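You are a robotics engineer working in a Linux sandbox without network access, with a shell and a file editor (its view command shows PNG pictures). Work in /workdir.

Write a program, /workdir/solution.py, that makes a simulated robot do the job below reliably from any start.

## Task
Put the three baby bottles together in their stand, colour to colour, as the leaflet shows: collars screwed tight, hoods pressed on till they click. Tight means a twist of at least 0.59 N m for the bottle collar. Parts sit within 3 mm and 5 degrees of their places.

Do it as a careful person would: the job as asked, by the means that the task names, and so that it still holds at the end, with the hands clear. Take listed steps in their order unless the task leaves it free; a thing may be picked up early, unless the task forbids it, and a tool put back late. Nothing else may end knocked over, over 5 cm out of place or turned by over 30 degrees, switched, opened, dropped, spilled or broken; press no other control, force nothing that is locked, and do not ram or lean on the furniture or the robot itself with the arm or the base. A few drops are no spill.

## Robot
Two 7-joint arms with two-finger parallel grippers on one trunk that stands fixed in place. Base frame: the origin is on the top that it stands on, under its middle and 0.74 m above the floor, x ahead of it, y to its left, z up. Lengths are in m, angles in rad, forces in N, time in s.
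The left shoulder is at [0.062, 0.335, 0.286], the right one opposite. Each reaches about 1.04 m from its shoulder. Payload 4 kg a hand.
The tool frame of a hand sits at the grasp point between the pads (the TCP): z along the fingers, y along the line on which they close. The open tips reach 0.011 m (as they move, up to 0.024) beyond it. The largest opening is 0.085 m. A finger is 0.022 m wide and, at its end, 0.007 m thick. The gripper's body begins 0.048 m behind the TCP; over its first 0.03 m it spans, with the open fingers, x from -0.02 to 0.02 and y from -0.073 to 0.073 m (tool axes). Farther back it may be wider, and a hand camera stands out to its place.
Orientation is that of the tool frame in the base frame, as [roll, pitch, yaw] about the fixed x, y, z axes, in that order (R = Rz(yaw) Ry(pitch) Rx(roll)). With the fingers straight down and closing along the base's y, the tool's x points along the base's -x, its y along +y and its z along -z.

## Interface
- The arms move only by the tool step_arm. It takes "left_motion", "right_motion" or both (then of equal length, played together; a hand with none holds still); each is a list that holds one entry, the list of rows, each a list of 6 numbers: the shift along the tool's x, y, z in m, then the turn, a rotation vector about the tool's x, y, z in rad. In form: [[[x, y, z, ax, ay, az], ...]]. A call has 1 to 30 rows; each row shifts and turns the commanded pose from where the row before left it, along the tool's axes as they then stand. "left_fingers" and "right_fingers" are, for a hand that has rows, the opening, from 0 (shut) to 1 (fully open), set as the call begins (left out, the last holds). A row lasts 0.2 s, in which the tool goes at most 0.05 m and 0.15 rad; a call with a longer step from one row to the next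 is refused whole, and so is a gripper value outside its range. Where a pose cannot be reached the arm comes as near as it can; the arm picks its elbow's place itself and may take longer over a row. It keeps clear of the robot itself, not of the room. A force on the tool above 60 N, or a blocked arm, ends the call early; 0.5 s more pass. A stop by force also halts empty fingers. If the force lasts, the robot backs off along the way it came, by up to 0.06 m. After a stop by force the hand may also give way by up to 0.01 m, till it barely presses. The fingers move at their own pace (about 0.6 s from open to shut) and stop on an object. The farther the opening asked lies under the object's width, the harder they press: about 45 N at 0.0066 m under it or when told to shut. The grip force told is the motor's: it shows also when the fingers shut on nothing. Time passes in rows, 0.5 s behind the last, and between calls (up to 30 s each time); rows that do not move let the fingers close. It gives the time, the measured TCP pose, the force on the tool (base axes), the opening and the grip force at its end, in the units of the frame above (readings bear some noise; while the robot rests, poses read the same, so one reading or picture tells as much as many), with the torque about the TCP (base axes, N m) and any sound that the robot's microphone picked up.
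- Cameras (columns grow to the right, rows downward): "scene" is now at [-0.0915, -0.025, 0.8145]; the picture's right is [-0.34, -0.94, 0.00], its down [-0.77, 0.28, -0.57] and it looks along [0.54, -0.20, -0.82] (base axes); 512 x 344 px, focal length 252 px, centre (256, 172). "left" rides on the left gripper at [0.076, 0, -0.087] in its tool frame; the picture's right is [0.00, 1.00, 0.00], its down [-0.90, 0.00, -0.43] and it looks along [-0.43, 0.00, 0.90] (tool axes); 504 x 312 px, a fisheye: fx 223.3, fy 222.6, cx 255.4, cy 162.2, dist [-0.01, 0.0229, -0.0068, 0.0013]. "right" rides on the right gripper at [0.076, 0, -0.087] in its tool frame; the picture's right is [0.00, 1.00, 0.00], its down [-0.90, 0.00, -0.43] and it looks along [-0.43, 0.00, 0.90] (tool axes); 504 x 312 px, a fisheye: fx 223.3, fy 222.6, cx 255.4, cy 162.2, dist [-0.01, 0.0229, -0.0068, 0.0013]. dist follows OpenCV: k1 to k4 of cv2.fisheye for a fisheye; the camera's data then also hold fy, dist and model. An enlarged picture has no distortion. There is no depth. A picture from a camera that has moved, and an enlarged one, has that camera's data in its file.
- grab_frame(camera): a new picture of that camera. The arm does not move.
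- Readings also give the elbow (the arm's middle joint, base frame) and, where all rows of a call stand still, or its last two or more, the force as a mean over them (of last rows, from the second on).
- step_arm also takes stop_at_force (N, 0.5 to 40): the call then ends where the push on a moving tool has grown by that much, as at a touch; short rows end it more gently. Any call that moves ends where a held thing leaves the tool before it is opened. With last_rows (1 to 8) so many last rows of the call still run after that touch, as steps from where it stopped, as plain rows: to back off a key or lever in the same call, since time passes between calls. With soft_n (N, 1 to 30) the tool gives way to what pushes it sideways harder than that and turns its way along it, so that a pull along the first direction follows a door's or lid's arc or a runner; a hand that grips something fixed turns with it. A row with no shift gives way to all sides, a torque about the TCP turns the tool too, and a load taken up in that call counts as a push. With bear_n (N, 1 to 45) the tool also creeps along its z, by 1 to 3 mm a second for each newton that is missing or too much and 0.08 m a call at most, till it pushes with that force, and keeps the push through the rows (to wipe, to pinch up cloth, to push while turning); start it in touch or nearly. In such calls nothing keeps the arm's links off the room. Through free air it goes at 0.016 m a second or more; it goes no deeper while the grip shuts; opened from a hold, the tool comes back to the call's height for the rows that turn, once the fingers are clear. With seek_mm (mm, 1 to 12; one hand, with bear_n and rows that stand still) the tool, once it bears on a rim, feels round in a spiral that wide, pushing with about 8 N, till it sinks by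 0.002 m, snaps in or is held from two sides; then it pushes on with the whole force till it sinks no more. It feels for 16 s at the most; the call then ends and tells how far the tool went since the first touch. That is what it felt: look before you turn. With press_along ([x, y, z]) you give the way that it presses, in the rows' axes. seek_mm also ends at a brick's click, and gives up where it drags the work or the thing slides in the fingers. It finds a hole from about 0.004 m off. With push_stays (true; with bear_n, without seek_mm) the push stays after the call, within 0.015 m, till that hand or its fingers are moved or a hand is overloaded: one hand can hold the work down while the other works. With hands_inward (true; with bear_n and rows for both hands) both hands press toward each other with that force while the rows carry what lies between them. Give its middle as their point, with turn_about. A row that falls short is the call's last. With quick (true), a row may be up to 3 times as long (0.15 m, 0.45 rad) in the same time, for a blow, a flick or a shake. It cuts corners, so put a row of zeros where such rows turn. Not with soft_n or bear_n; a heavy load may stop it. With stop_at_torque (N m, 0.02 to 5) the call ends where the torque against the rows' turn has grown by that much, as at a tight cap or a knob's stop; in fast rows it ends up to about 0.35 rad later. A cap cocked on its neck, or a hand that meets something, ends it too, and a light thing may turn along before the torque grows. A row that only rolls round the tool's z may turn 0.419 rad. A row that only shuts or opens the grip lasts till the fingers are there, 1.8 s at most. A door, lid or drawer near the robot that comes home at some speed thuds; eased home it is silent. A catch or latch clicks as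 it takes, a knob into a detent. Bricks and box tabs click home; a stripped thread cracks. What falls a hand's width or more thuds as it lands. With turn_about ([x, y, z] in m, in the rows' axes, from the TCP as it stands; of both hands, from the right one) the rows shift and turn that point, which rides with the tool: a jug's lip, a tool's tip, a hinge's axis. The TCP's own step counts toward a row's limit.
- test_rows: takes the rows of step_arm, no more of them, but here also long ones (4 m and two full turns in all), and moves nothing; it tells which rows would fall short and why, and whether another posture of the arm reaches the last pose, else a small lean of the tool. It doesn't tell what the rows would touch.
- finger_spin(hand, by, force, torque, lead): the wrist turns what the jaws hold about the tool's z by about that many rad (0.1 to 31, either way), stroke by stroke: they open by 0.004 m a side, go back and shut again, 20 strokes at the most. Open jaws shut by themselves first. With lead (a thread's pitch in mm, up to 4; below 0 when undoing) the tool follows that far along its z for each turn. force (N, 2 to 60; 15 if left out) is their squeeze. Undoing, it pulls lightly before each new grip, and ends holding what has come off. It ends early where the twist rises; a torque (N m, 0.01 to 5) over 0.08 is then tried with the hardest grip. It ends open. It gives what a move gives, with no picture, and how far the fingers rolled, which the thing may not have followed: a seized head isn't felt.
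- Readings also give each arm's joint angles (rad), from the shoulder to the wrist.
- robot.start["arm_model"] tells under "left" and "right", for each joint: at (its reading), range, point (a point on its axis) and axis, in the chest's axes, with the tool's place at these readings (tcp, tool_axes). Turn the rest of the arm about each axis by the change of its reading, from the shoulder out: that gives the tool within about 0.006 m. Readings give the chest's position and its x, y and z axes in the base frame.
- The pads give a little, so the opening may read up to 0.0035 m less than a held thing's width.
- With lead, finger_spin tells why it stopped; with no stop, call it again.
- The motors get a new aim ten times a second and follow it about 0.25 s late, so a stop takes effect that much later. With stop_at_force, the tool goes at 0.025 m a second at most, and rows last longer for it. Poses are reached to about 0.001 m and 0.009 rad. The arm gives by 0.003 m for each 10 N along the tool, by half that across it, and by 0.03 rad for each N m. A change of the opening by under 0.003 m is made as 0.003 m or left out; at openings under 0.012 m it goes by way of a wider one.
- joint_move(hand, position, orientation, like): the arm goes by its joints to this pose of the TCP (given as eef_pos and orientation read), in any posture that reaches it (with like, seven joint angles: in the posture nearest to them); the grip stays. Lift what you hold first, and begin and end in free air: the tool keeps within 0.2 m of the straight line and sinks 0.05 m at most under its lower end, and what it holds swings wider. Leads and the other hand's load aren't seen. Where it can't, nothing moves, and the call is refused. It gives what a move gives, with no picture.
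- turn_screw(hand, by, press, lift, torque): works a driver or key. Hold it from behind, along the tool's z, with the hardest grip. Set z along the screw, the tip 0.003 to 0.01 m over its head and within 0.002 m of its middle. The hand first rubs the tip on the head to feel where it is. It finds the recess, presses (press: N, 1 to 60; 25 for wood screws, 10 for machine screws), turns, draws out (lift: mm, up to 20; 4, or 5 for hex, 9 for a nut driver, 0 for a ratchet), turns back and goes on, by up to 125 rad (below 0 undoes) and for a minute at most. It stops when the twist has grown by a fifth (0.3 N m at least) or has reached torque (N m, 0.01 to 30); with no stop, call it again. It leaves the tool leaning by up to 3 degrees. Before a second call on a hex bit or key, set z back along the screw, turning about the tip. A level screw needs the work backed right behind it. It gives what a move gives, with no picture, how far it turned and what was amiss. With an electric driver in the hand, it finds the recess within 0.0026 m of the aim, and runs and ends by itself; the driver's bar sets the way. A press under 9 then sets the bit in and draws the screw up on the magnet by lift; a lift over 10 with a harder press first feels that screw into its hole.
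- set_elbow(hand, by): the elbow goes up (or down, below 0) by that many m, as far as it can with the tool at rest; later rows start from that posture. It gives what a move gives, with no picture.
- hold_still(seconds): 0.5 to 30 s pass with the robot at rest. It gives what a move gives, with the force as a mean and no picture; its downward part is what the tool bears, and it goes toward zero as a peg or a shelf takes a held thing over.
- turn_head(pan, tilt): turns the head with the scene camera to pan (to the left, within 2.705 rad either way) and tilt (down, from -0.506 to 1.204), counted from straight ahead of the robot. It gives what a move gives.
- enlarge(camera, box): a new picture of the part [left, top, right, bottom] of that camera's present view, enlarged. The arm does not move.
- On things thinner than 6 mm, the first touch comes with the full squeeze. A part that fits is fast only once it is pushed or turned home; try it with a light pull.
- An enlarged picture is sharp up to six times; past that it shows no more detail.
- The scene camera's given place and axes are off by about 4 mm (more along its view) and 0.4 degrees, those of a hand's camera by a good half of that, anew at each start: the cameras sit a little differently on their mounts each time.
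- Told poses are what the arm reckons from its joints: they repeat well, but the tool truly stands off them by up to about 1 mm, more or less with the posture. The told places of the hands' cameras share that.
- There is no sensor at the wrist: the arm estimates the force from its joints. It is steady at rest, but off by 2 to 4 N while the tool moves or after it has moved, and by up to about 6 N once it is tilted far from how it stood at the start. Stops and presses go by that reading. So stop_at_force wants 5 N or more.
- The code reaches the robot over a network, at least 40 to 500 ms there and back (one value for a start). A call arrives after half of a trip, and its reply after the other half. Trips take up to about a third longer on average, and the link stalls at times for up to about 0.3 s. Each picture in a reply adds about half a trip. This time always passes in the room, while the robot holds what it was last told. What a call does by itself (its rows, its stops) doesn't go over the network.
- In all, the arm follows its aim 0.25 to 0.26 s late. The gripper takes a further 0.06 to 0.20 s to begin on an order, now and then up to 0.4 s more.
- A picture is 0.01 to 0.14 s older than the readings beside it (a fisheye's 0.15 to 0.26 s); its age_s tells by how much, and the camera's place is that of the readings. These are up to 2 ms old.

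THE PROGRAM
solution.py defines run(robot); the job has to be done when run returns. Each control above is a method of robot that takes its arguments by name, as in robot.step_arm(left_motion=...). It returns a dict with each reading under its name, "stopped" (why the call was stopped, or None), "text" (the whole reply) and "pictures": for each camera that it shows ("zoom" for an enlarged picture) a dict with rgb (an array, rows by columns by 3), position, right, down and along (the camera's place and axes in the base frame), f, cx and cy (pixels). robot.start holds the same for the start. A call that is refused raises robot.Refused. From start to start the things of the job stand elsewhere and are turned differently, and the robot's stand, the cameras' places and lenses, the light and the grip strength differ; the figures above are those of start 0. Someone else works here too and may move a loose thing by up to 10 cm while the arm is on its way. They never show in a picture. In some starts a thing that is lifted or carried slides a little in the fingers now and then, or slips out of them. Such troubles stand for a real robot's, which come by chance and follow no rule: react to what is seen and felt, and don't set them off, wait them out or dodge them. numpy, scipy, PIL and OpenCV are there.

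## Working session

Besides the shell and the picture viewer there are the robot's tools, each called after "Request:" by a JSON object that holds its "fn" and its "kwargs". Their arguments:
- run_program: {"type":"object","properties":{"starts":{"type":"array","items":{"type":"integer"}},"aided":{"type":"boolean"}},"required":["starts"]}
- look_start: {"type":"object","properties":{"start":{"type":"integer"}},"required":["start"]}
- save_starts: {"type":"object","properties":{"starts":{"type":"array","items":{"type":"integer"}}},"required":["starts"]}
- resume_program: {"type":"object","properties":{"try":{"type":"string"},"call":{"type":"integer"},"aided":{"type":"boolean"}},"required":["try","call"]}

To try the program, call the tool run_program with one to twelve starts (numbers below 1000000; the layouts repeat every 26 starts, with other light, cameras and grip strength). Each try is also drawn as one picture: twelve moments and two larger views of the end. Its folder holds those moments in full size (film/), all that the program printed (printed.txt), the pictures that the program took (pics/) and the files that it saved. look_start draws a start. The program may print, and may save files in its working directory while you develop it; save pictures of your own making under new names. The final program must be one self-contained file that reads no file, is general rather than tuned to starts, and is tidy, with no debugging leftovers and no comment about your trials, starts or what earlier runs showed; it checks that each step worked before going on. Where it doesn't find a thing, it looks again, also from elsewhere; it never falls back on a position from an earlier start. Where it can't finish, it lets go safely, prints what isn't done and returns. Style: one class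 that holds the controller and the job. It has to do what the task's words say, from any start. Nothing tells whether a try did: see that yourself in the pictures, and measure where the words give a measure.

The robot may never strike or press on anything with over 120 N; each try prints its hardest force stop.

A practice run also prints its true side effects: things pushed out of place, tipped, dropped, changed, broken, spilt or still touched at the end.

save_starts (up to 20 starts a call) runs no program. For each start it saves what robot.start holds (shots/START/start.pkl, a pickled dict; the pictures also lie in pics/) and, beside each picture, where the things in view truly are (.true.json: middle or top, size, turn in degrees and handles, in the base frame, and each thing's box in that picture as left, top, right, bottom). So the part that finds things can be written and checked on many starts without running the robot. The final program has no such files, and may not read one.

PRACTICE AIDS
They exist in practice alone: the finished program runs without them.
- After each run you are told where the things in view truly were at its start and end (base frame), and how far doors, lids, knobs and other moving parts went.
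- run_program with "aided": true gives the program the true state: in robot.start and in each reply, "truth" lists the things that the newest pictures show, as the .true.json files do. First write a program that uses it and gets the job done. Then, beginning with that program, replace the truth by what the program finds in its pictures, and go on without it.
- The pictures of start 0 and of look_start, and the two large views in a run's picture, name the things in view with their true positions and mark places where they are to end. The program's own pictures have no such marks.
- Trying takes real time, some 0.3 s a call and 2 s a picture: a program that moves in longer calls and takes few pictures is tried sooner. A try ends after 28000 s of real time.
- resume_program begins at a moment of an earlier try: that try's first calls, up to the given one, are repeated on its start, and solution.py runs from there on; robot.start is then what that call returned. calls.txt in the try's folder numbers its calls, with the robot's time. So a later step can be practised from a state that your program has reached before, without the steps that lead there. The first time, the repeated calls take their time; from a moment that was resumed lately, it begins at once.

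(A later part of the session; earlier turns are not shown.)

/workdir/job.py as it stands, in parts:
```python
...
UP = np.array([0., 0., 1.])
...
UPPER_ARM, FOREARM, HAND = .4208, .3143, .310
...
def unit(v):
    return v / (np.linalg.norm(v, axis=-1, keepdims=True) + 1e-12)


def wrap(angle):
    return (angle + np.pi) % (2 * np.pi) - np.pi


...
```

```bash
cd /workdir/dev; cat > t_elbow.py <<'E'
import sys,glob; sys.path.insert(0,'/workdir')
from job import *
rows=[]
for f in glob.glob('/workdir/runs/03[3-9]*/elbow.txt'):
    for l in open(f):
        w=l.split()
        if w[1]!='s': continue
        a=np.array(w[3:],float); sh,p,R,el=a[:3],a[3:6],a[6:15].reshape(3,3),a[15:18]
        wrist=p-HAND*R[:,2]; line=unit(wrist-sh); up=unit(UP-line*line[2]); lat=np.cross(up,line)
        e=el-sh; sw=np.arctan2(e@lat,e@up); rad=np.hypot(e@lat,e@up)
        yaw=np.arctan2(R[0,1],-R[1,1]); roll=wrap(yaw-np.arctan2(*(p-sh)[1::-1]))
        rows.append((R[:,2]@lat,sw,rad*np.sin(sw),roll,w[2]=='left'))
A=np.array(rows,float); print(len(A))
for lo in np.arange(-.8,.8,.2):
    m=(A[:,0]>=lo-.1)&(A[:,0]<lo+.1)
    if m.any(): print('lean %.1f n%d swing'%(lo,m.sum()),np.round(np.percentile(A[m,1],[0,5,50,95,100]),2),'mm',np.round(1e3*np.percentile(A[m,2],[0,5,50,95,100])))
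for lo in np.arange(-3,3.1,1):
    m=(abs(A[:,3]-lo)<.5)&(abs(A[:,0])<.05)
    if m.any(): print('roll %.0f n%d swing'%(lo,m.sum()),np.round(np.percentile(A[m,1],[0,5,50,95,100]),2))
E
python t_elbow.py
```

```text
9163
lean -0.8 n26 swing [0.1  0.11 0.33 1.04 1.04] mm [ 27.  29.  91. 239. 240.]
lean -0.6 n26 swing [-0.2  -0.15  0.18  0.52  0.52] mm [-59. -47.  46. 136. 137.]
lean -0.4 n87 swing [-0.47 -0.45  0.23  0.54  1.19] mm [-130. -127.   59.  109.  276.]
lean -0.2 n345 swing [-0.85 -0.39  0.02  0.3   0.4 ] mm [-142.  -86.    6.   47.  102.]
lean -0.0 n8096 swing [-1.1  -0.58 -0.07  0.26  1.28] mm [-255. -128.  -17.   56.  207.]
lean 0.2 n488 swing [-0.7  -0.38 -0.15  0.23  0.91] mm [-143.  -60.  -23.   60.  245.]
lean 0.4 n50 swing [-0.78 -0.77 -0.44  0.35  1.16] mm [-140. -139.  -78.   19.   47.]
lean 0.6 n40 swing [-1.2  -1.2  -0.35  0.1   0.1 ] mm [-181. -142.  -94.   15.   16.]
roll -3 n65 swing [-0.94  0.02  0.13  0.53  0.57]
roll -2 n260 swing [-0.32 -0.13  0.15  0.57  1.28]
roll -1 n521 swing [-0.67 -0.24  0.03  0.73  1.25]
roll 0 n4394 swing [-0.83 -0.58 -0.05  0.17  0.87]
roll 1 n1198 swing [-0.91 -0.48 -0.1   0.13  1.05]
roll 2 n854 swing [-1.1  -0.85 -0.26 -0.02  0.95]
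roll 3 n14 swing [-0.98 -0.97 -0.64  0.    0.  ]
```

```bash
cd /workdir && wc -l job.py solution.py && sed -n 1,420p job.py
```

```text
  1506 job.py
  1665 solution.py
  3171 total
"""Puts three baby bottles together in their stand: bottles, teats, collars, hoods."""
from collections import namedtuple
from itertools import combinations_with_replacement, product
from types import SimpleNamespace as Thing

import cv2
import numpy as np
from scipy.spatial import ConvexHull
from scipy.spatial.transform import Rotation

UP = np.array([0., 0., 1.])
HANDS = ('left', 'right')
COLOURS = ('pink', 'blue', 'green')
KINDS = ('bottle', 'teat', 'collar', 'hood')

# Colours as (magenta against green, warm against cold), counted from grey. The light mostly changes the warmth.
GREY = np.array([.04, -.11])
TINTS = {'pink': (.30, .25), 'blue': (-.08, -.62), 'green': (-.44, .02), 'amber': (-.12, .56)}

# Round things as (radius, height) outlines. The dome is what shows of a teat above its collar; the crown is a hood's top.
OUTLINES = {
    'bottle': [(.023, 0), (.025, .003), (.025, .082), (.017, .095), (.017, .109)],
    'teat': [(.0125, 0), (.0125, .006), (.017, .006), (.017, .008), (.0125, .008), (.012, .016), (.009, .023),
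             (.005, .027), (.0055, .034), (.003, .041)],
    'collar': [(.0235, 0), (.0235, .011), (.0208, .011), (.0208, .0165)],
    'hood': [(.023, 0), (.023, .040), (.020, .044)],
    'ring': [(.0336, 0), (.0336, 0)],
    'crown': [(.02, 0), (.02, 0)]}
OUTLINES['dome'] = [(.0122, .011)] + OUTLINES['teat'][5:]
BORES = {'collar': [(.0131, .0165), (.0183, 0)], 'ring': [(.0273, 0), (.05, 0)]}
BAND = (.036, .075)
# The circles that show as sharp edges to a camera on the side of a part's top, and on the side of its foot.
NECK = [(.017, .109), (.0155, .109), (.0255, .076)]
EDGES = {'bottle': (NECK, NECK), 'teat': ([(.017, .008)], [(.017, .006)]),
         'collar': ([(.0235, .011), (.0208, .0165), (.0131, .0165)], [(.0235, 0), (.0183, 0)]),
         'hood': ([(.0227, .0414), (.0239, 0)], [(.0233, 0), (.0214, 0), (.0205, .0425)])}
CLEAR = {'bottle': .5, 'hood': .3}  # parts that let light through are fitted by edges at least this sharp
LYING = {'bottle': np.pi / 2, 'teat': 1.97, 'collar': np.pi / 2, 'hood': np.pi / 2}  # the lean of a part on its side
# How far off a part may be let go and still settle: on its foot, and on its side.
SETTLING = {'bottle': (.27, .5), 'teat': (.5, .5), 'collar': (.8, .1), 'hood': (.5, .5)}
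COLUMNS = {'bottle': [(.025, .088), (.018, .109)], 'teat': [(.017, .008), (.0125, .024), (.006, .041)],
           'collar': [(.0235, .017)], 'hood': [(.023, .044)]}
SEATS = {'ring': .034, 'bottle': .006, 'teat': .109, 'collar': .103, 'hood': .114}
RESTS = {**SEATS, 'collar': .109, 'hood': .119}  # before they are screwed down or pressed home
STAND = (.25, .08, .034)
PITCH = .081
THREAD = .0035 / (2 * np.pi)
SHEET = (.42, .134, .265)  # the leaflet's width, how far it leans back, and its height
CIRCLE = np.array([[np.cos(a), np.sin(a)] for a in np.linspace(0, 2 * np.pi, 40, endpoint=False)])

# How parts are held: the fingertips' height over the foot, the width there, the openings around it and on it, and how far
# from its foot a fallen part is pinched. In tight places also: the hand's turn from a lying part's axis, the pads' shift
# off its middle, and how far the hand may brush other things.
Grip = namedtuple('Grip', 'tips width around shut fallen turn shift brush', defaults=(0., 0., .002))
GRIPS = {'bottle': Grip(.050, .050, .068, .040, .056), 'teat': Grip(.0115, .024, .042, .014, .009),
         'collar': Grip(.0017, .047, .062, .030, .008), 'hood': Grip(.016, .044, .062, .040, .022),
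         'crown': Grip(0., 0., 0., 0., 0.)}
UPPER_ARM, FOREARM, HAND = .4208, .3143, .310
READY = [0, 0, 1.35, 0, 1.75, 0]
PARKED = [0, 0, .35, 0, 1.9, 0]
TILTS = np.radians([-30, -20, -10, 0, 8, 16, 24, 32, 40])
WIDE_TILTS = np.radians(np.arange(-45, 61, 5))
ROLLS = np.linspace(-2.8, 2.8, 41)
CRAMPED = 15  # the cost of a pose that has no margin in reach or clearance
CERTAIN = 2.  # the score of a part that was seen from close by
STILL = [0.] * 6


# ---------------------------------------------------------------- geometry

def unit(v):
    return v / (np.linalg.norm(v, axis=-1, keepdims=True) + 1e-12)


def wrap(angle):
    return (angle + np.pi) % (2 * np.pi) - np.pi


def level(angle):
    return np.stack([np.cos(angle), np.sin(angle), 0 * angle], -1)


def turned(vector):
    return Rotation.from_rotvec(vector).as_matrix()


def frames(yaw, tilt):
    """Tool axes, as columns, with the camera's side toward yaw and the fingers tilted that way from straight down."""
    yaw, tilt = np.broadcast_arrays(yaw, tilt)
    c, s = np.cos(tilt)[..., None], np.sin(tilt)[..., None]
    return np.stack([level(yaw) * c + UP * s, level(yaw - np.pi / 2), level(yaw) * s - UP * c], -1)


def tip_reach(opening):
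    return .011 + .0545 * (np.sqrt(1 - ((opening / 2 - .0048) / .0572) ** 2) - .752)


def grip_point(part, yaw, tilt):
    """Where the TCP is when the pads' ends hold a part."""
    grip, corner = part.grip, .006 * np.cos(tilt) + .011 * abs(np.sin(tilt))
    pinch = part.foot + part.axis * (grip.tips + .006 if upright(part) else grip.fallen)
    lift = corner - .006 if upright(part) else np.maximum(rims(part)[..., 2].min() + corner + .002 - pinch[2], 0)
    pads = pinch + UP * np.asarray(lift)[..., None] + grip.shift * level(yaw)
    return pads - frames(yaw, tilt)[..., 2] * (tip_reach(grip.width) - .006)


def narrow_grips(part):
    """The holds that need least room: around the body, a lying part's also by its ends, a teat's also by its nipple."""
    usual, lying, length = GRIPS[part.kind], abs(part.axis[2]) < .9, height(part.kind)
    grips = [usual._replace(width=.034) if lying and part.kind == 'teat' else usual]
    if lying and part.kind != 'bottle':
        grips.append(usual._replace(width=length + .002, fallen=length / 2, turn=np.pi / 2))
    grips = [grip._replace(shift=shift) for grip in grips for shift in (0, .007, -.007)]
    if part.kind == 'teat':
        grips.append(usual._replace(tips=.025, width=.012, fallen=.034))
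    return [grip._replace(around=grip.width + .008, shut=max(grip.width - .012, 0), brush=.007) for grip in grips]


def screw_point(foot, yaw, tilt):
    """Where the TCP is when the pads cover the whole rim of a collar on its bottle."""
    return grip_point(solid('collar', None, foot - UP * (.0047 + .011 * abs(np.sin(tilt)))), yaw, tilt)


def hand_balls(opening):
    """The hand as balls (x, y, z, radius) in the tool frame."""
    a, tip, knuckle = opening / 2, tip_reach(opening), .029 + .31 * opening
    half = [(x, a + .0035, tip - z, .004) for x in (-.007, .007) for z in (.004, .016)]
    half += [(0, a + .006, tip - .024, .01), (0, a + .017, tip - .046, .013), (0, knuckle, -.05, .018),
             (0, knuckle, -.075, .018), (.06, .033, -.155, .024)]
    middle = [(0, 0, -.072, .024), (0, 0, -.115, .044), (0, 0, -.16, .046), (.083, 0, -.097, .027), (.06, 0, -.155, .024),
              (-.045, 0, -.11, .03), (0, 0, -.21, .05), (0, 0, -.26, .05), (0, 0, -HAND, .055)]
    return np.array(half + [(x, -y, z, r) for x, y, z, r in half] + middle)


def finger_blocks(opening):
    """The corners of blocks, in the tool frame, that cover the fingers and the palm."""
    a, tip = opening / 2, tip_reach(opening)
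    blocks = [np.array(list(product((-.022, .022), (-.075, .075), (-.046, -.08))))]
    for side in (-1, 1):
        blocks.append(np.array(list(product((-.0122, .0122), (side * (a - .001), side * (a + .016)), (tip + .0012, tip - .04)))))
        blocks.append(np.array([(x, side * y, z) for x in (-.021, .021) for y, z in
                                ((a + .002, tip - .035), (a + .034, tip - .035), (.075, -.06), (.005, -.06))]))
    return blocks


def to_segment(points, a, b):
    share = np.clip(((points - a) * (b - a)).sum(-1) / ((b - a) ** 2).sum(-1), 0, 1)
    return np.linalg.norm(points - a - share[..., None] * (b - a), axis=-1)


def outside(*gaps):
    """The distance to a solid, from the distances to its faces."""
    gaps = np.array(np.broadcast_arrays(*gaps))
    return np.linalg.norm(np.maximum(gaps, 0), axis=0) + np.minimum(gaps.max(0), 0)


def solid(kind, colour, foot, axis=UP, grip=None):
    return Thing(kind=kind, colour='amber' if kind in ('teat', 'dome') else colour, foot=np.array(foot, float), axis=axis,
                 grip=grip or GRIPS.get(kind))


def height(kind):
    return OUTLINES[kind][-1][1]


def upright(thing):
    return thing.axis[2] > .9


def heading_of(thing):
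    return np.arctan2(thing.axis[1], thing.axis[0])


def middle_of(thing):
    return thing.foot + thing.axis * height(thing.kind) / 2


def apart(one, other):
    """How far two things' middles are from each other, seen from above."""
    return np.linalg.norm((middle_of(one) - middle_of(other))[:2])


def columns(thing):
    """Upright cylinders (x, y, radius, top) that cover a part."""
    if upright(thing):
        return [(*thing.foot[:2], r, thing.foot[2] + z) for r, z in COLUMNS[thing.kind]]
    return [(*(thing.foot + thing.axis * share * height(thing.kind))[:2], COLUMNS[thing.kind][0][0], rims(thing)[..., 2].max())
            for share in (.15, .5, .85)]


def resting(kind, colour, spot, lean=0., heading=0.):
    """A part with its middle over a spot that it rests on, its top leaning toward a heading."""
    axis = UP * np.cos(lean) + level(heading) * np.sin(lean)
    rise = max(r * np.sin(lean) - z * axis[2] for r, z in OUTLINES[kind])
    return solid(kind, colour, spot - axis * [1, 1, 0] * height(kind) / 2 + rise * UP, axis)


def circles(outline, foot, axis):
    a = unit(np.cross(axis, [1., 0, 0] if abs(axis[0]) < .9 else [0, 1., 0]))
    r, h = np.array(outline, float).T
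    return foot + h[:, None, None] * axis + r[:, None, None] * (CIRCLE @ np.array([a, np.cross(axis, a)]))


def rims(thing):
    return circles(OUTLINES[thing.kind], thing.foot, thing.axis)


def grid(*spans):
    return np.stack(np.meshgrid(*spans), -1).reshape(-1, len(spans))


def sheet_points(poses, across, upward):
    """Points of leaflets whose lower edges have their middles at (x, y, yaw); 0 to 1 spans the sheet."""
    x, y, yaw = (poses[..., i, None] for i in range(3))
    u, v = (across - .5) * SHEET[0], upward * SHEET[1]
    return np.stack([x + u * np.cos(yaw) - v * np.sin(yaw), y + u * np.sin(yaw) + v * np.cos(yaw),
                     upward * SHEET[2] + 0 * x], -1)


# ---------------------------------------------------------------- pictures

def bend(view, angle):
    return angle * (1 + sum(k * angle ** (2 * i + 2) for i, k in enumerate(view['dist'])))


def project(view, points):
    v = (points - view['position']) @ np.array([view['right'], view['down'], view['along']]).T
    if view.get('model') == 'fisheye':
        r = np.hypot(v[..., 0], v[..., 1]) + 1e-9
        scale = bend(view, np.minimum(np.arctan2(r, v[..., 2]), 1.6)) / r
    else:
        scale = 1 / np.maximum(v[..., 2], .01)
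    return v[..., :2] * scale[..., None] * [view['f'], view.get('fy', view['f'])] + [view['cx'], view['cy']]


def on_level(view, pixel, z):
    """The point at height z that a pixel shows."""
    xy = (np.asarray(pixel) - [view['cx'], view['cy']]) / [view['f'], view.get('fy', view['f'])]
    if view.get('model') == 'fisheye':
        angles = np.linspace(0, 1.5, 200)
        xy = unit(xy) * np.tan(np.interp(np.linalg.norm(xy), bend(view, angles), angles))
    ray = xy[0] * view['right'] + xy[1] * view['down'] + view['along']
    return view['position'] + ray * (z - view['position'][2]) / min(ray[2], -1e-3)


def sample(view, image, points):
    """An image's values at these points, and which of them are in the picture."""
    u, v = np.moveaxis(np.round(project(view, points)).astype(int), -1, 0)
    inside = (u >= 0) & (v >= 0) & (u < image.shape[1]) & (v < image.shape[0])
    return image[np.clip(v, 0, image.shape[0] - 1), np.clip(u, 0, image.shape[1] - 1)] * inside, inside


def tint(view, colour):
    """How strongly, from 0 to 1, each pixel shows this colour."""
    if 'chroma' not in view:
        rgb = cv2.GaussianBlur(view['rgb'].astype(np.float32), (0, 0), .6)
        r, g, b = np.moveaxis(np.log(rgb + 8), -1, 0)
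        chroma = np.stack([(r + b - 2 * g) / 6 ** .5, (r - b) / 2 ** .5], -1) - GREY
        greyish = chroma[(abs(chroma - [0, -.06]) < [.08, .24]).all(-1) & (rgb.max(-1) > 30)]
        view['chroma'] = chroma - np.median(np.vstack([greyish, np.zeros((2000, 2))]), axis=0)
        view['light'] = rgb.max(-1)
    if colour not in view:
        stretch = [1, .35 if colour in ('pink', 'green') else 1]
        a, b = np.multiply(TINTS[colour], stretch)
        along, across = np.moveaxis(view['chroma'] * stretch @ np.array([[a, -b], [b, a]]) / (a * a + b * b), -1, 0)
        along = along - 1.5 * np.maximum(abs(across) - .25 * along, 0)
        cast = np.clip(np.percentile(np.append(along[along < .45], 0), 80), 0, .25)
        share = np.clip((along - cast - .13) / .45, 0, 1).astype(np.float32)
        beside = cv2.dilate(view['light'] * share, np.ones((5, 5)))
        view[colour] = share * np.clip(3 * view['light'] / (beside + 1) - 1, 0, 1)
    return view[colour]


def paint(canvas, pixels, value):
    hull = cv2.convexHull(np.round(np.clip(pixels.reshape(-1, 2), -1e4, 1e4) * 64).astype(np.int32))
    cv2.fillConvexPoly(canvas, hull, value, cv2.LINE_AA, 6)


def silhouette(canvas, to_canvas, eye, things, colour):
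    """Draws where these things, the farthest first, show the colour."""
    for thing in sorted(things, key=lambda t: t.kind == 'dome'):
        def fill(outline, value):
            edges = to_canvas(circles(outline, thing.foot, thing.axis))
            for i in range(max(len(edges) - 1, 1)):
                paint(canvas, edges[i:i + 2], value)
        outline, value = OUTLINES[thing.kind], 255 * (thing.colour == colour)
        if thing.kind == 'bottle':
            low, high = [(.025, z) for z in BAND]
            viewer = (eye - thing.foot) @ thing.axis
            fill([(.025, STAND[2] - SEATS['bottle']), low], 0)
            fill([low, high], value)
            if not BAND[0] < viewer < BAND[1]:
                fill([high] + outline[2:] if viewer > BAND[1] else outline[:2] + [low], 0)
        else:
            fill(outline, value)
            if thing.kind in BORES:
                area, gap = cv2.intersectConvexConvex(*np.float32(to_canvas(circles(BORES[thing.kind], thing.foot, thing.axis))))
                if area > 0:
                    paint(canvas, gap, 0)
    return canvas.astype(np.float32) / 255


def match(view, colour, model, start, hidden=(), size=128, blurs=(5., 2.5, 1.2)):
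    """Fits the things that model(x) lists to a picture; x holds lengths. Hidden blocks count for nothing.

    The score is the overlap between the drawn and the seen colour, from 0 to 1."""
    x = np.array(start, float)
    corners = np.concatenate([project(view, rims(t)).reshape(-1, 2) for t in model(x) if t.colour == colour])
    span = np.ptp(corners, axis=0).max()
    scale = size / (1.5 * span + 4)
    shift = size / 2 - scale * (corners.min(0) + corners.max(0)) / 2
    warp = np.c_[np.eye(2) * scale, shift + scale / 2]
    source = tint(view, colour)
    seen = cv2.warpAffine(cv2.GaussianBlur(source, (0, 0), .4 / scale) if scale < .7 else source, warp, (size, size))
    free = cv2.warpAffine(np.full(source.shape, 255, np.uint8), warp, (size, size))

    def to_canvas(points):
        return project(view, points) * scale + shift

    def draw(x):
        return silhouette(np.zeros((size, size), np.uint8), to_canvas, view['position'], model(x), colour)

    def smooth(image, blur):
        return cv2.GaussianBlur(image * free, (0, 0), blur)

    for block in hidden:
        paint(free, to_canvas(block), 0)
    free = (free > 250).astype(np.float32)
    step = .05 / size
    for blur in blurs:
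        soft = np.hypot(blur, .7 * scale)
        reach = cv2.getStructuringElement(cv2.MORPH_ELLIPSE, (int(size * .08 + 1.5 * soft) * 2 + 1,) * 2)
        near = cv2.dilate(draw(x), reach) > .5
        target = smooth(seen, blur)[near]
        for _ in range(5):
            slopes = [smooth(draw(x + d) - draw(x - d), soft)[near] / 2 for d in step * np.eye(len(x))]
            system = np.column_stack(slopes + [smooth(draw(x), soft)[near]])
            normal = system.T @ system + 1e-3 * np.eye(len(x) + 1)
            *move, gain = np.linalg.solve(normal, system.T @ target)
            move = np.clip(step * np.array(move) / max(gain, .15), -.008, .008)
            x += move
            if abs(move).max() < .1 * step:
                break
    whole = draw(x)
    _, blobs = cv2.connectedComponents((seen * free > .3).astype(np.uint8))
    near |= np.isin(blobs, blobs[(whole > .5) & (blobs > 0)])
    drawn = smooth(whole, soft)[near] * np.clip(gain, .35 if model(x)[-1].kind == 'ring' else .85, 1)
    target = smooth(seen, blur)[near]
    return Thing(x=x, things=model(x), score=np.minimum(drawn, target).sum() / (np.maximum(drawn, target).sum() + 1e-6),
                 shown=(whole * free).sum() / (whole.sum() + 1e-6), pixels=span)


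def trace(view, thing, ways, hidden):
    """Shifts a part a little, along two ways, onto the picture's edges; also gives how sharp these are, from 0 to 1."""
    blur = .00025 * view['f'] / np.linalg.norm(thing.foot - view['position'])
    planes = cv2.split(cv2.GaussianBlur(np.log(view['rgb'].astype(np.float32) + 20), (0, 0), blur))
    free = np.ones(planes[0].shape, np.uint8)
    for block in hidden:
        paint(free, project(view, block), 0)
    edges = EDGES[thing.kind][int((view['position'] - middle_of(thing)) @ thing.axis < 0)]
    sides = np.array([circles([(r + d, z) for r, z in edges], thing.foot, thing.axis).reshape(-1, 3) for d in (-.0004, .0004)])
    shift = np.zeros(3)
    for step in (.0004, .0001):
        shifts = shift + step * grid(range(-12, 13), range(-12, 13)) @ ways
        points = sides[:, None] + shifts[:, None]
        contrast = np.linalg.norm([np.subtract(*sample(view, plane, points)[0]) for plane in planes], axis=0)
        shown = sample(view, free, points)[0].all(0)
        sharpness = (np.tanh(contrast / .2) * shown).sum(1) / (shown.sum(1) + 5)
        shift = shifts[sharpness.argmax()]
    return solid(thing.kind, thing.colour, thing.foot + shift, thing.axis), sharpness.max()


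def tipped_fits(view, kind, colour, spot, hidden, size):
    """Fits of a part that is upside down at a spot, and of one that lies there, headed one way and the other."""
    def lying(x):
        return [resting(kind, colour, [*x[:2], spot[2]], LYING[kind], x[2] / .02)]

    rough = max((match(view, colour, lying, [*spot[:2], .02 * a], hidden, 40, (2., 1.2)) for a in np.arange(8) * np.pi / 4),
                key=lambda f: f.score)
    fits = [match(view, colour, lying, rough.x + [0, 0, .02 * a], hidden, size, (2.5, 1.2)) for a in (0, np.pi)]
    if kind in ('collar', 'hood'):
        fits.append(match(view, colour, lambda x: [resting(kind, colour, [*x, spot[2]], np.pi)], spot[:2], hidden, size))
    return fits


def sightings(view, wanted, fallen=(), hidden=()):
    """The stand's rings and the wanted parts that a picture shows, each with a score. Fallen ones may lie any way up."""
    middles = {'bottle': .052, 'teat': .012, 'collar': .012, 'hood': .024, 'ring': SEATS['ring']}
    found = []
    for colour in TINTS:
        kinds = [kind for kind in KINDS if (kind, colour) in wanted] + ['ring'] * (colour in COLOURS)
        _, _, boxes, centres = cv2.connectedComponentsWithStats((tint(view, colour) > .3).astype(np.uint8))
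        for box, centre in zip(boxes[1:], centres[1:]):
            spot = on_level(view, centre, .03)
            width = max(box[2:4]) / np.ptp(project(view, circles([(.005, 0)], spot, UP))[0], axis=0).max() * .01
            if not kinds or box[4] < 12 or not .02 < width < .13 or np.hypot(*spot[:2]) > 1.3:
                continue
            fits = []
            for kind in kinds:
                start = on_level(view, centre, middles[kind])[:2]
                if kind == 'bottle':
                    start += .012 * unit(start - view['position'][:2])
                z = SEATS['ring'] * (kind == 'ring')
                fits.append(match(view, colour, lambda x: [solid(kind, colour, [*x, z])], start, hidden, 48, (1.2,)))
                if (kind, colour) in fallen and fits[-1].shown > .4:
                    for fit in tipped_fits(view, kind, colour, on_level(view, centre, .018) * [1, 1, 0], hidden, 48):
                        fit.score -= .05
                        fits.append(fit)
            fit = max(fits, key=lambda f: f.score * (f.shown > .6))
            if fit.score > .5 and fit.shown > .6:
                thing = fit.things[0]
                thing.score = fit.score - .3 * (1 - fit.shown) - 1.5 / fit.pixels
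                found.append(thing)
    return found


def find_leaflet(view, near):
    """The pose and score of the printed sheet of the leaflet's size that stands out best around a place."""
    grey = cv2.GaussianBlur(np.log(view['rgb'].min(-1).astype(np.float32) + 15), (0, 0), .7)
    paper = cv2.morphologyEx(grey, cv2.MORPH_CLOSE, np.ones((3, 3)))
```

```bash
cd /workdir && sed -n 420,800p job.py
```

```text
    paper = cv2.morphologyEx(grey, cv2.MORPH_CLOSE, np.ones((3, 3)))
    strokes = cv2.dilate(cv2.morphologyEx(grey, cv2.MORPH_BLACKHAT, np.ones((7, 7))), np.ones((5, 5)))
    ink = cv2.blur(np.clip((strokes - .08) / .15, 0, 1), (5, 5))
    line = np.linspace(.05, .95, 10)
    face = [g.ravel() for g in np.meshgrid(line, line[::2] + .05)]

    def border(poses, gap):
        a, b = gap / SHEET[0], gap / np.hypot(*SHEET[1:])
        return sheet_points(poses, np.r_[line, line, 0 * line - a, 0 * line + 1 + a],
                            np.r_[0 * line - b, 0 * line + 1 + b, line, line])

    def score(poses, gap):
        (inner, a), (outer, b) = sample(view, paper, border(poses, -gap)), sample(view, paper, border(poses, gap))
        edge = (np.clip(inner - outer, -.1, .3) / .3 * a * b).mean(1)
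        printed = sample(view, ink, sheet_points(poses, *face))[0].mean(1)
        return edge + printed - .5 * sample(view, ink, border(poses, .04))[0].mean(1)

    poses = grid(np.arange(-.66, .67, .03), np.arange(-.66, .67, .03), np.arange(-np.pi, np.pi, .15))
    poses = poses[poses[:, 1] * np.cos(poses[:, 2]) > poses[:, 0] * np.sin(poses[:, 2])] + [*near[:2], 0]
    for gap, keep, step in ((.02, 30, .012), (.012, 8, .005), (.006, 3, .002)):
        poses = poses[np.argsort(-score(poses, gap))[:keep]]
        poses = (poses[:, None] + grid(*[np.arange(-2, 3)] * 3) * [step, step, 4 * step]).reshape(-1, 3)
    scores = score(poses, .005)
    return poses[scores.argmax()], scores.max()


# ---------------------------------------------------------------- the robot at work

class BottleAssembler:
    def __init__(self, robot):
        self.robot = robot
        self.now = dict(robot.start)
        self.chest = np.array(self.now['chest position'])
        self.models = self.now['arm_model']
        self.shoulders = {h: self.chest + self.models[h]['point'][1] for h in HANDS}
        self.homes = {h: self.bearing(h, self.pose(h)[0]) for h in HANDS}
        self.lenses = {h: self.mounted(h, self.now['pictures'][h]) for h in HANDS}
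        self.first_pan = self.now['head pan, tilt'][0]
        self.mount_errors = {}
        self.hand = None          # the arm that is out; the other is parked
        self.held = None          # the part in that hand, in the tool frame
        self.unparked = list(HANDS)
        self.seen = []            # sightings of loose parts and rings
        self.phantoms = []        # sightings that a close look did not bear out
        self.fallen = set()       # (kind, colour) of the parts that may not stand upright
        self.places = []          # spots on the table where parts have stood
        self.holes = {}           # colour: the middle of its ring
        self.centres = {}         # colour: the foot of the topmost thing at its hole, as last seen
        self.fitted = {c: [] for c in COLOURS}
        self.unsure = set()       # the colours whose topmost part is still to be checked
        self.turned = dict.fromkeys(COLOURS, 0.)  # how far each collar has been screwed
        self.fast = set()         # (kind, colour) of the collars that are tight and the hoods that have clicked
        self.setbacks = 0         # since the last step that worked
        self.dice = np.random.default_rng(0)
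        self.sounds = ''
        self.leaflet = None
        self.open_air = [self.pose(h)[0][:2] + .1 * CIRCLE for h in HANDS]
        self.open_air += [self.shoulders[h][:2] + .1 * CIRCLE for h in HANDS]

    # ------------------------------------------------------------ readings

    def call(self, name, **arguments):
        reply = getattr(self.robot, name)(**arguments)
        self.now.update(reply)
        self.sounds += str(reply.get('heard') or '')
        return reply

    def pose(self, hand=None):
        hand = hand or self.hand
        return np.array(self.now[hand + '_eef_pos']), Rotation.from_euler('xyz', self.now[hand + '_orientation']).as_matrix()

    def stance(self):
        """The working hand's TCP, yaw and tilt."""
        point, axes = self.pose()
        return point, np.arctan2(axes[0, 1], -axes[1, 1]), np.arctan2(axes[2, 0], -axes[2, 2])

    def opening(self):
        return self.now[self.hand + '_gripper_width']

    def gripping(self):
        return self.now[self.hand + '_finger_force'] > 4 and self.opening() > .005

    def force(self):
        return np.array(self.now[self.hand + '_wrist_force'])

    def bearing(self, hand, point):
        offset = point - self.shoulders[hand]
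        return np.arctan2(offset[..., 1], offset[..., 0])

    def mounted(self, hand, view):
        """A hand camera's data in the tool frame."""
        point, axes = self.pose(hand)
        return {**view, 'position': (view['position'] - point) @ axes,
                **{k: view[k] @ axes for k in ('right', 'down', 'along')}}

    # ------------------------------------------------------------ what stands where

    def stack(self, colour):
        """The parts fitted in one hole, from the bottom up."""
        feet = {**RESTS, 'collar': max(RESTS['collar'] - THREAD * self.turned[colour], SEATS['collar'])}
        return [solid(kind, colour, [*self.holes[colour][:2], (SEATS if (kind, colour) in self.fast else feet)[kind]])
                for kind in self.fitted[colour]]

    def pile(self, colour):
        """What can be seen at a hole, the topmost thing last."""
        things = [solid('ring', colour, self.holes[colour])] + self.stack(colour)
        if things[-1].kind == 'collar':
            things[-2] = solid('dome', colour, things[-2].foot)
        return things

    def seat(self, kind, colour):
        return solid(kind, colour, [*self.holes[colour][:2], SEATS[kind]])

    def stand(self):
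        """The stand's middle and its long axis."""
        rings = np.array(list(self.holes.values()))
        return rings.mean(0), unit(rings[-1] - rings[0])

    def from_stand(self, points):
        middle, line = self.stand()
        return outside(abs((points - middle) @ line) - STAND[0] / 2, abs((points - middle) @ np.cross(line, UP)) - STAND[1] / 2,
                       points[..., 2] - STAND[2])

    def wanted(self):
        """(kind, colour) of each part that is neither fitted nor held."""
        wanted = [(kind, 'amber' if kind == 'teat' else c) for c in COLOURS for kind in KINDS if kind not in self.fitted[c]]
        if self.held:
            wanted.remove((self.held.kind, self.held.colour))
        return wanted

    def loose(self):
        """The best sighting of each wanted part."""
        middle = self.stand()[0] if self.holes else None

        def trust(thing):
            remote = 0 if middle is None else max(0, np.linalg.norm(thing.foot - middle) - .65)
            return thing.score - remote - .15 * sum(apart(thing, t) < .025 and thing.kind == t.kind for t in self.phantoms)

        wanted, parts = self.wanted(), []
        for thing in sorted((t for t in self.seen if (t.kind, t.colour) in wanted), key=trust, reverse=True):
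            if (thing.kind, thing.colour) in wanted and trust(thing) > .48 and all(apart(thing, p) > .03 for p in parts):
                wanted.remove((thing.kind, thing.colour))
                parts.append(thing)
        return parts

    def all_found(self):
        return bool(self.holes) and len(self.loose()) == len(self.wanted())

    def forget(self, part):
        self.seen = [t for t in self.seen if apart(t, part) > .03]

    def remember(self, part):
        self.forget(part)
        part.score = CERTAIN
        self.seen.append(part)

    def find_stand(self):
        """Sets the holes from the best three rings that lie in a row."""
        best = 0
        for rings in product(*([t for t in self.seen if t.kind == 'ring' and t.colour == c] for c in COLOURS)):
            feet = np.array([t.foot for t in rings])
            feet -= feet.mean(0)
            line = np.linalg.svd(feet)[2][0]
            places = np.argsort(np.argsort(feet @ line)) - 1
            score = sum(t.score for t in rings)
            if abs(feet - PITCH * places[:, None] * line).max() < .008 and score > best:
                best = score
                self.holes = {rings[i].colour: rings[i].foot for i in np.argsort(places)}

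    def follow_stand(self, view):
        """Moves the holes if a picture shows their colours clearly better somewhere near than where they were."""
        marks = {'ring': (.0305, 0), 'bottle': (.023, .05), 'collar': (.02, .009), 'hood': (.016, .025)}
        middle, line = self.stand()
        moves = grid(np.arange(-.12, .121, .006), np.arange(-.12, .121, .006), np.arange(-.6, .61, .06))
        lines, scores, holes = level(np.arctan2(line[1], line[0]) + moves[:, 2]), 0, {}
        for colour, hole in self.holes.items():
            holes[colour] = middle + moves * [1, 1, 0] + lines * ((hole - middle) @ line)
            points = np.vstack([circles([marks[t.kind]], t.foot - hole, UP)[0, ::3] for t in self.pile(colour) if t.colour == colour])
            if self.fitted[colour]:
                points = points[points[:, :2] @ (view['position'] - hole)[:2] > 0]
            scores += sample(view, tint(view, colour), holes[colour][:, None] + points)[0].mean(1)
        if scores.max() > 1.3 * scores[(abs(moves) < [.013, .013, .07]).all(1)].max() + .1:
            self.holes, self.centres = {c: holes[c][scores.argmax()] for c in holes}, {}

    def free_spots(self, part):
        """Spots on the table that have room for a part and the hand."""
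        spots = np.array([(a + b) / 2 for a, b in combinations_with_replacement(self.places, 2)])
        room = np.min([self.distance(hand, spots + .01 * UP, part if part.foot[2] < .06 else None) for hand in HANDS], axis=0)
        chosen = []
        for i in np.argsort(.1 * np.linalg.norm(spots - self.stand()[0], axis=1) - np.minimum(room, .11)):
            if room[i] > .04 and all(np.linalg.norm(spots[i] - spot) > .06 for spot in chosen):
                chosen.append(spots[i])
        return chosen[:10]

    # ------------------------------------------------------------ reach and clearance

    def leeway(self, hand, point, yaw, tilt, opening, skip=None, carrying=False):
        """For tool poses: how far they lie within the arm's reach, and how far hand and arm keep from all else."""
        axes, shoulder = frames(yaw, tilt), self.shoulders[hand]
        wrist = point - HAND * axes[..., 2]
        span = np.linalg.norm(wrist - shoulder, axis=-1)
        line = unit(wrist - shoulder)
        foot = np.clip((UPPER_ARM ** 2 - FOREARM ** 2 + span ** 2) / (2 * span), 0, UPPER_ARM)[..., None]
        elbow = shoulder + foot * line + np.sqrt(UPPER_ARM ** 2 - foot ** 2) * unit(UP - line * line[..., 2:])
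        forearm = unit(wrist - elbow)
        outward = level(self.bearing(hand, wrist))
        straight = (forearm * axes[..., 2]).sum(-1)
        side = forearm - straight[..., None] * axes[..., 2]
        roll = wrap(yaw - self.bearing(hand, point))
        last = roll + wrap(np.arctan2(*[((side + .25 * outward) * axes[..., i]).sum(-1) for i in (1, 0)]) - roll)
        reach = np.min([UPPER_ARM + FOREARM - .008 - span, span - .255, .2 * (1.98 - np.arccos(np.clip(straight, -1, 1))),
                        .2 * (2.85 - abs(last)), .2 * ((side * outward).sum(-1) + .05),
                        np.linalg.norm((wrist - shoulder)[..., :2], axis=-1) - .12,
                        .2 * (2.7 - abs(self.bearing(hand, point)))], axis=0)

        balls = hand_balls(opening)
        if carrying and self.held:
            radius = COLUMNS[self.held.kind][0][0]
            heights = (.6 * radius, max(height(self.held.kind) - radius, .6 * radius))
            balls = np.vstack([[(*(self.held.foot + z * self.held.axis), radius) for z in heights], balls])
        centres = point[..., None, :] + balls[:, :3] @ np.swapaxes(axes, -1, -2)
        own = np.minimum(to_segment(centres, shoulder * [1, 1, 0], shoulder) - .062,
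                         to_segment(centres, shoulder, elbow[..., None, :]) - .058) - balls[:, 3]
        links = [wrist + (elbow - wrist) * s for s in (.25, .5, .75, 1)] + [elbow + (shoulder - elbow) * s for s in (.25, .5)]
        centres = np.concatenate([centres, np.stack(links, -2)], -2)
        radii = np.r_[balls[:, 3], [.052] * len(links)]
        gaps = self.distance(hand, centres, skip) - radii
        above = centres[..., 2] - radii + np.where(radii < .015, .05, -.004)
        return reach, np.minimum(np.minimum(gaps, above).min(-1), own.min(-1))

    def distance(self, hand, points, skip=None):
        """The distance from points to the nearest thing, less a margin for how well its place is known."""
        other = self.shoulders[HANDS[hand == 'left']]
        gaps = [to_segment(points, a, b) - r for a, b, r in (
            (other * [1, 1, 0], other + .75 * UP, .07),
            (np.array([.01, 0, .02]), np.array([-.07, 0, .06]), .055),
            (np.array([0, 0, .08]), np.array([-.16, 0, .85]), .038))]
        things = self.loose() + [t for c in self.holes for t in self.stack(c)]
        covers = [column for t in things if skip is None or apart(t, skip) > .025 for column in columns(t)]
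        if covers:
            x, y, r, top = np.array(covers).T
            gaps.append(outside(np.hypot(points[..., :1] - x, points[..., 1:2] - y) - r, points[..., 2:] - top).min(-1) - .002)
        if self.holes:
            gaps.append(self.from_stand(points) - .003)
        air = self.open_air + [spot[:2] + .13 * CIRCLE for spot in self.places + [t.foot for t in things]]
        air += [hole[:2] + .15 * CIRCLE for hole in self.holes.values()]
        if self.leaflet is not None:
            x, y, yaw = self.leaflet
            u, v, z = (points - [x, y, 0]) @ level(yaw), (points - [x, y, 0]) @ level(yaw + np.pi / 2), points[..., 2]
            face = (z * SHEET[1] - v * SHEET[2]) / np.hypot(*SHEET[1:])
            gaps.append(outside(abs(u) - SHEET[0] / 2, np.max([face, v - .195, z - SHEET[2]], axis=0)) - .015)
            air.append(sheet_points(self.leaflet, np.array([0, 1.]), np.array([1.4, 1.4]))[:, :2])
        # Walls can only be outside the hull of places that are known to be free.
        walls = ConvexHull(np.concatenate(air)).equations
        gaps.append(.04 - (points[..., :2] @ walls[:, :2].T + walls[:, 2]).max(-1))
        return np.min(gaps, axis=0)

    def effort(self, hand, part, opening, rise, tilts=TILTS):
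        """The yaws that suit a part, and for each tilt and yaw how awkward it is to hold and lift it.

        After setbacks the costs are shuffled a little, so that other ways get tried."""
        bearing = self.bearing(hand, middle_of(part))
        rolls, skews = ROLLS, 0
        if abs(part.axis[2]) < .9:
            sides, skews = grid([0, np.pi], [0, -.2, .2, -.4, .4]).T
            rolls = wrap(heading_of(part) + part.grip.turn - bearing + sides + skews)
        tilt, roll = np.meshgrid(tilts, rolls, indexing='ij')
        point = grip_point(part, bearing + roll, tilt)
        reach, gap = np.min([self.leeway(hand, point + z * UP, bearing + roll, tilt, opening, part) for z in (0, rise)], axis=0)
        cost = (3 * abs(tilt) - tilt * (tilt < 0) + .1 * roll ** 2 + 60 * skews ** 2
                + CRAMPED * (np.minimum(reach, gap) < 0) + 1000 * np.maximum(-gap, 0)
                + 3 * np.maximum(1 - gap / .025, 0) ** 2 + 1.5 * np.maximum(1 - reach / .025, 0) ** 2
                + .5 * np.clip(self.setbacks - 1, 0, 3) * self.dice.random(tilt.shape))
        return bearing + rolls, np.where((reach > -.006) & (gap > -part.grip.brush), cost, np.inf)

    def switch_cost(self, hand):
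        return .6 * (hand != self.hand) + .6 * (hand not in self.mount_errors)

    def plan(self, part, seat):
        """The easiest arm, tilt and yaws that take a part from where it stands to a seat."""
        grip = GRIPS[part.kind]
        plans = []
        for hand in HANDS:
            takes, take = self.effort(hand, part, grip.around, .13 if part.kind == 'bottle' else .08)
            gives, give = self.effort(hand, seat, grip.width + .012, .13 if part.kind == 'bottle' else .07)
            plans += [Thing(cost=a.min() + b.min() + self.switch_cost(hand), hand=hand, tilt=tilt,
                            take=takes[a.argmin()], give=gives[b.argmin()]) for tilt, a, b in zip(TILTS, take, give)]
        return min(plans, key=lambda p: p.cost)

    def plan_aside(self, part, seat):
        """The easiest way to stand a part on a free spot, or else to lay it there so that a second move can."""
        opening, turns = GRIPS[part.kind].around + .004, WIDE_TILTS - WIDE_TILTS[:, None]

        def turning(lean, goal):
            """For each tilt to take a part with and each to put it down with: the cost of missing the lean aimed at."""
            miss = abs(wrap(np.subtract.outer(turns, lean - goal))) / SETTLING[part.kind][bool(goal)]
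            return np.where(miss < 1, 4 * miss, np.inf)

        stood = [resting(part.kind, part.colour, spot) for spot in self.free_spots(part)]
        onward = [self.plan(p, seat).cost for p in stood]
        plans = [Thing(cost=np.inf)]
        for hand in HANDS:
            takes, take = self.effort(hand, part, opening, .07, WIDE_TILTS)
            take[take > CRAMPED] = np.inf
            leans = np.arctan2(level(takes) @ part.axis, part.axis[2])
            for there, last in zip(stood, onward) if take.min() < np.inf else ():
                gives, give = self.effort(hand, there, opening, .08, WIDE_TILTS)
                for lean in [0] if upright(part) else [0, LYING[part.kind], -LYING[part.kind]]:
                    second = 4 + (give + (turning(lean, 0) + give.min(1)).min(1)[:, None]).min(0) if lean else 0
                    costs = take[:, None] + turning(leans, lean) + (give + second).min(1)[:, None]
                    a, b, yaw = np.unravel_index(costs.argmin(), costs.shape)
                    plans.append(Thing(cost=costs.min() + last + self.switch_cost(hand), hand=hand, grip=part.grip, spare=.012,
                                       take=takes[yaw], tilt=WIDE_TILTS[a],
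                                       place=(there.foot, gives[(give + second)[b].argmin()], WIDE_TILTS[b])))
        return min(plans, key=lambda p: p.cost)

    def plan_rescue(self, part):
        """The easiest way to lift a part out of a tight place with a narrow grip, and to put it on a free spot as it is."""
        plans, spots = [Thing(cost=np.inf)], self.free_spots(part)
        for hand in HANDS:
            places = [(spot, *self.effort(hand, resting(part.kind, part.colour, spot), .07, .08, WIDE_TILTS)) for spot in spots]
            for grip in narrow_grips(part):
                takes, take = self.effort(hand, solid(part.kind, part.colour, part.foot, part.axis, grip), grip.around, .12, WIDE_TILTS)
                for rank, (spot, gives, give) in enumerate(places):
                    costs = take + give.min(1)[:, None] + .3 * rank + 1.5 * grip.turn + 300 * abs(grip.shift)
                    a, yaw = np.unravel_index(costs.argmin(), costs.shape)
                    plans.append(Thing(cost=costs.min() + self.switch_cost(hand), hand=hand, grip=grip, spare=0.,
                                       take=takes[yaw], tilt=WIDE_TILTS[a], place=(spot, gives[give[a].argmin()], WIDE_TILTS[a])))
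        return min(plans, key=lambda p: p.cost)

    def plan_strokes(self, colour):
        """The easiest arm and tilt to screw a collar with, and the yaws between which it can turn."""
        plans = []
        for hand in HANDS:
            yaws, efforts = self.effort(hand, self.seat('collar', colour), .058, .05)
            for tilt, costs in zip(TILTS, efforts):
                for low, high in product(range(len(yaws)), repeat=2):
                    if 4 <= high - low <= 28:
                        cost = costs[low:high + 1].max() + 3 / (yaws[high] - yaws[low]) + self.switch_cost(hand)
                        plans.append((cost, hand, tilt, yaws[high], yaws[low]))
        cost, hand, tilt, first, last = min(plans)
        return Thing(cost=cost, hand=hand, tilt=tilt, first=first, last=last)

    # ------------------------------------------------------------ moving

    def play(self, rows, opening=None, **options):
        """Plays rows with the working hand; tells why they ended early, if they did."""
        if opening is not None:
            options[self.hand + '_fingers'] = min(float(opening) / .085, 1.)
        for i in range(0, len(rows), 30):
            reply = self.call('step_arm', **{self.hand + '_motion': [np.array(rows[i:i + 30], float).tolist()]}, **options)
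            if reply['stopped']:
                return reply['stopped']
        return None

    def rows_through(self, poses, step=.045):
        (point, axes), rows = self.pose(), []
        for goal, goal_axes in poses:
            shift, turn = goal - point, Rotation.from_matrix(axes.T @ goal_axes).as_rotvec()
            count = int(max(np.linalg.norm(shift) / step, np.linalg.norm(turn) / .145)) + 1
            for _ in range(count):
                rows.append([*(shift @ axes / count), *(turn / count)])
                axes = axes @ turned(turn / count)
            point = goal
        return rows

    def glide(self, point, axes=None, opening=None, via=(), within=.003, step=.045, **options):
        """Moves through free air, then corrects until the TCP is that near the point."""
        axes = self.pose()[1] if axes is None else axes
        for _ in range(4):
            stopped = self.play(self.rows_through([*via, (point, axes)], step) + [STILL] * 2, opening, **options)
            if stopped:
                raise RuntimeError(f'a move was stopped: {stopped}')
            here, turn = self.pose()
            miss = np.linalg.norm(here - point) + .05 * Rotation.from_matrix(turn.T @ axes).magnitude()
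            if miss < within or miss > .04:
                break
            via, opening = (), None
        if miss > max(2 * within, .004):
            raise RuntimeError(f'the arm fell {miss * 1000:.0f} mm short')
```

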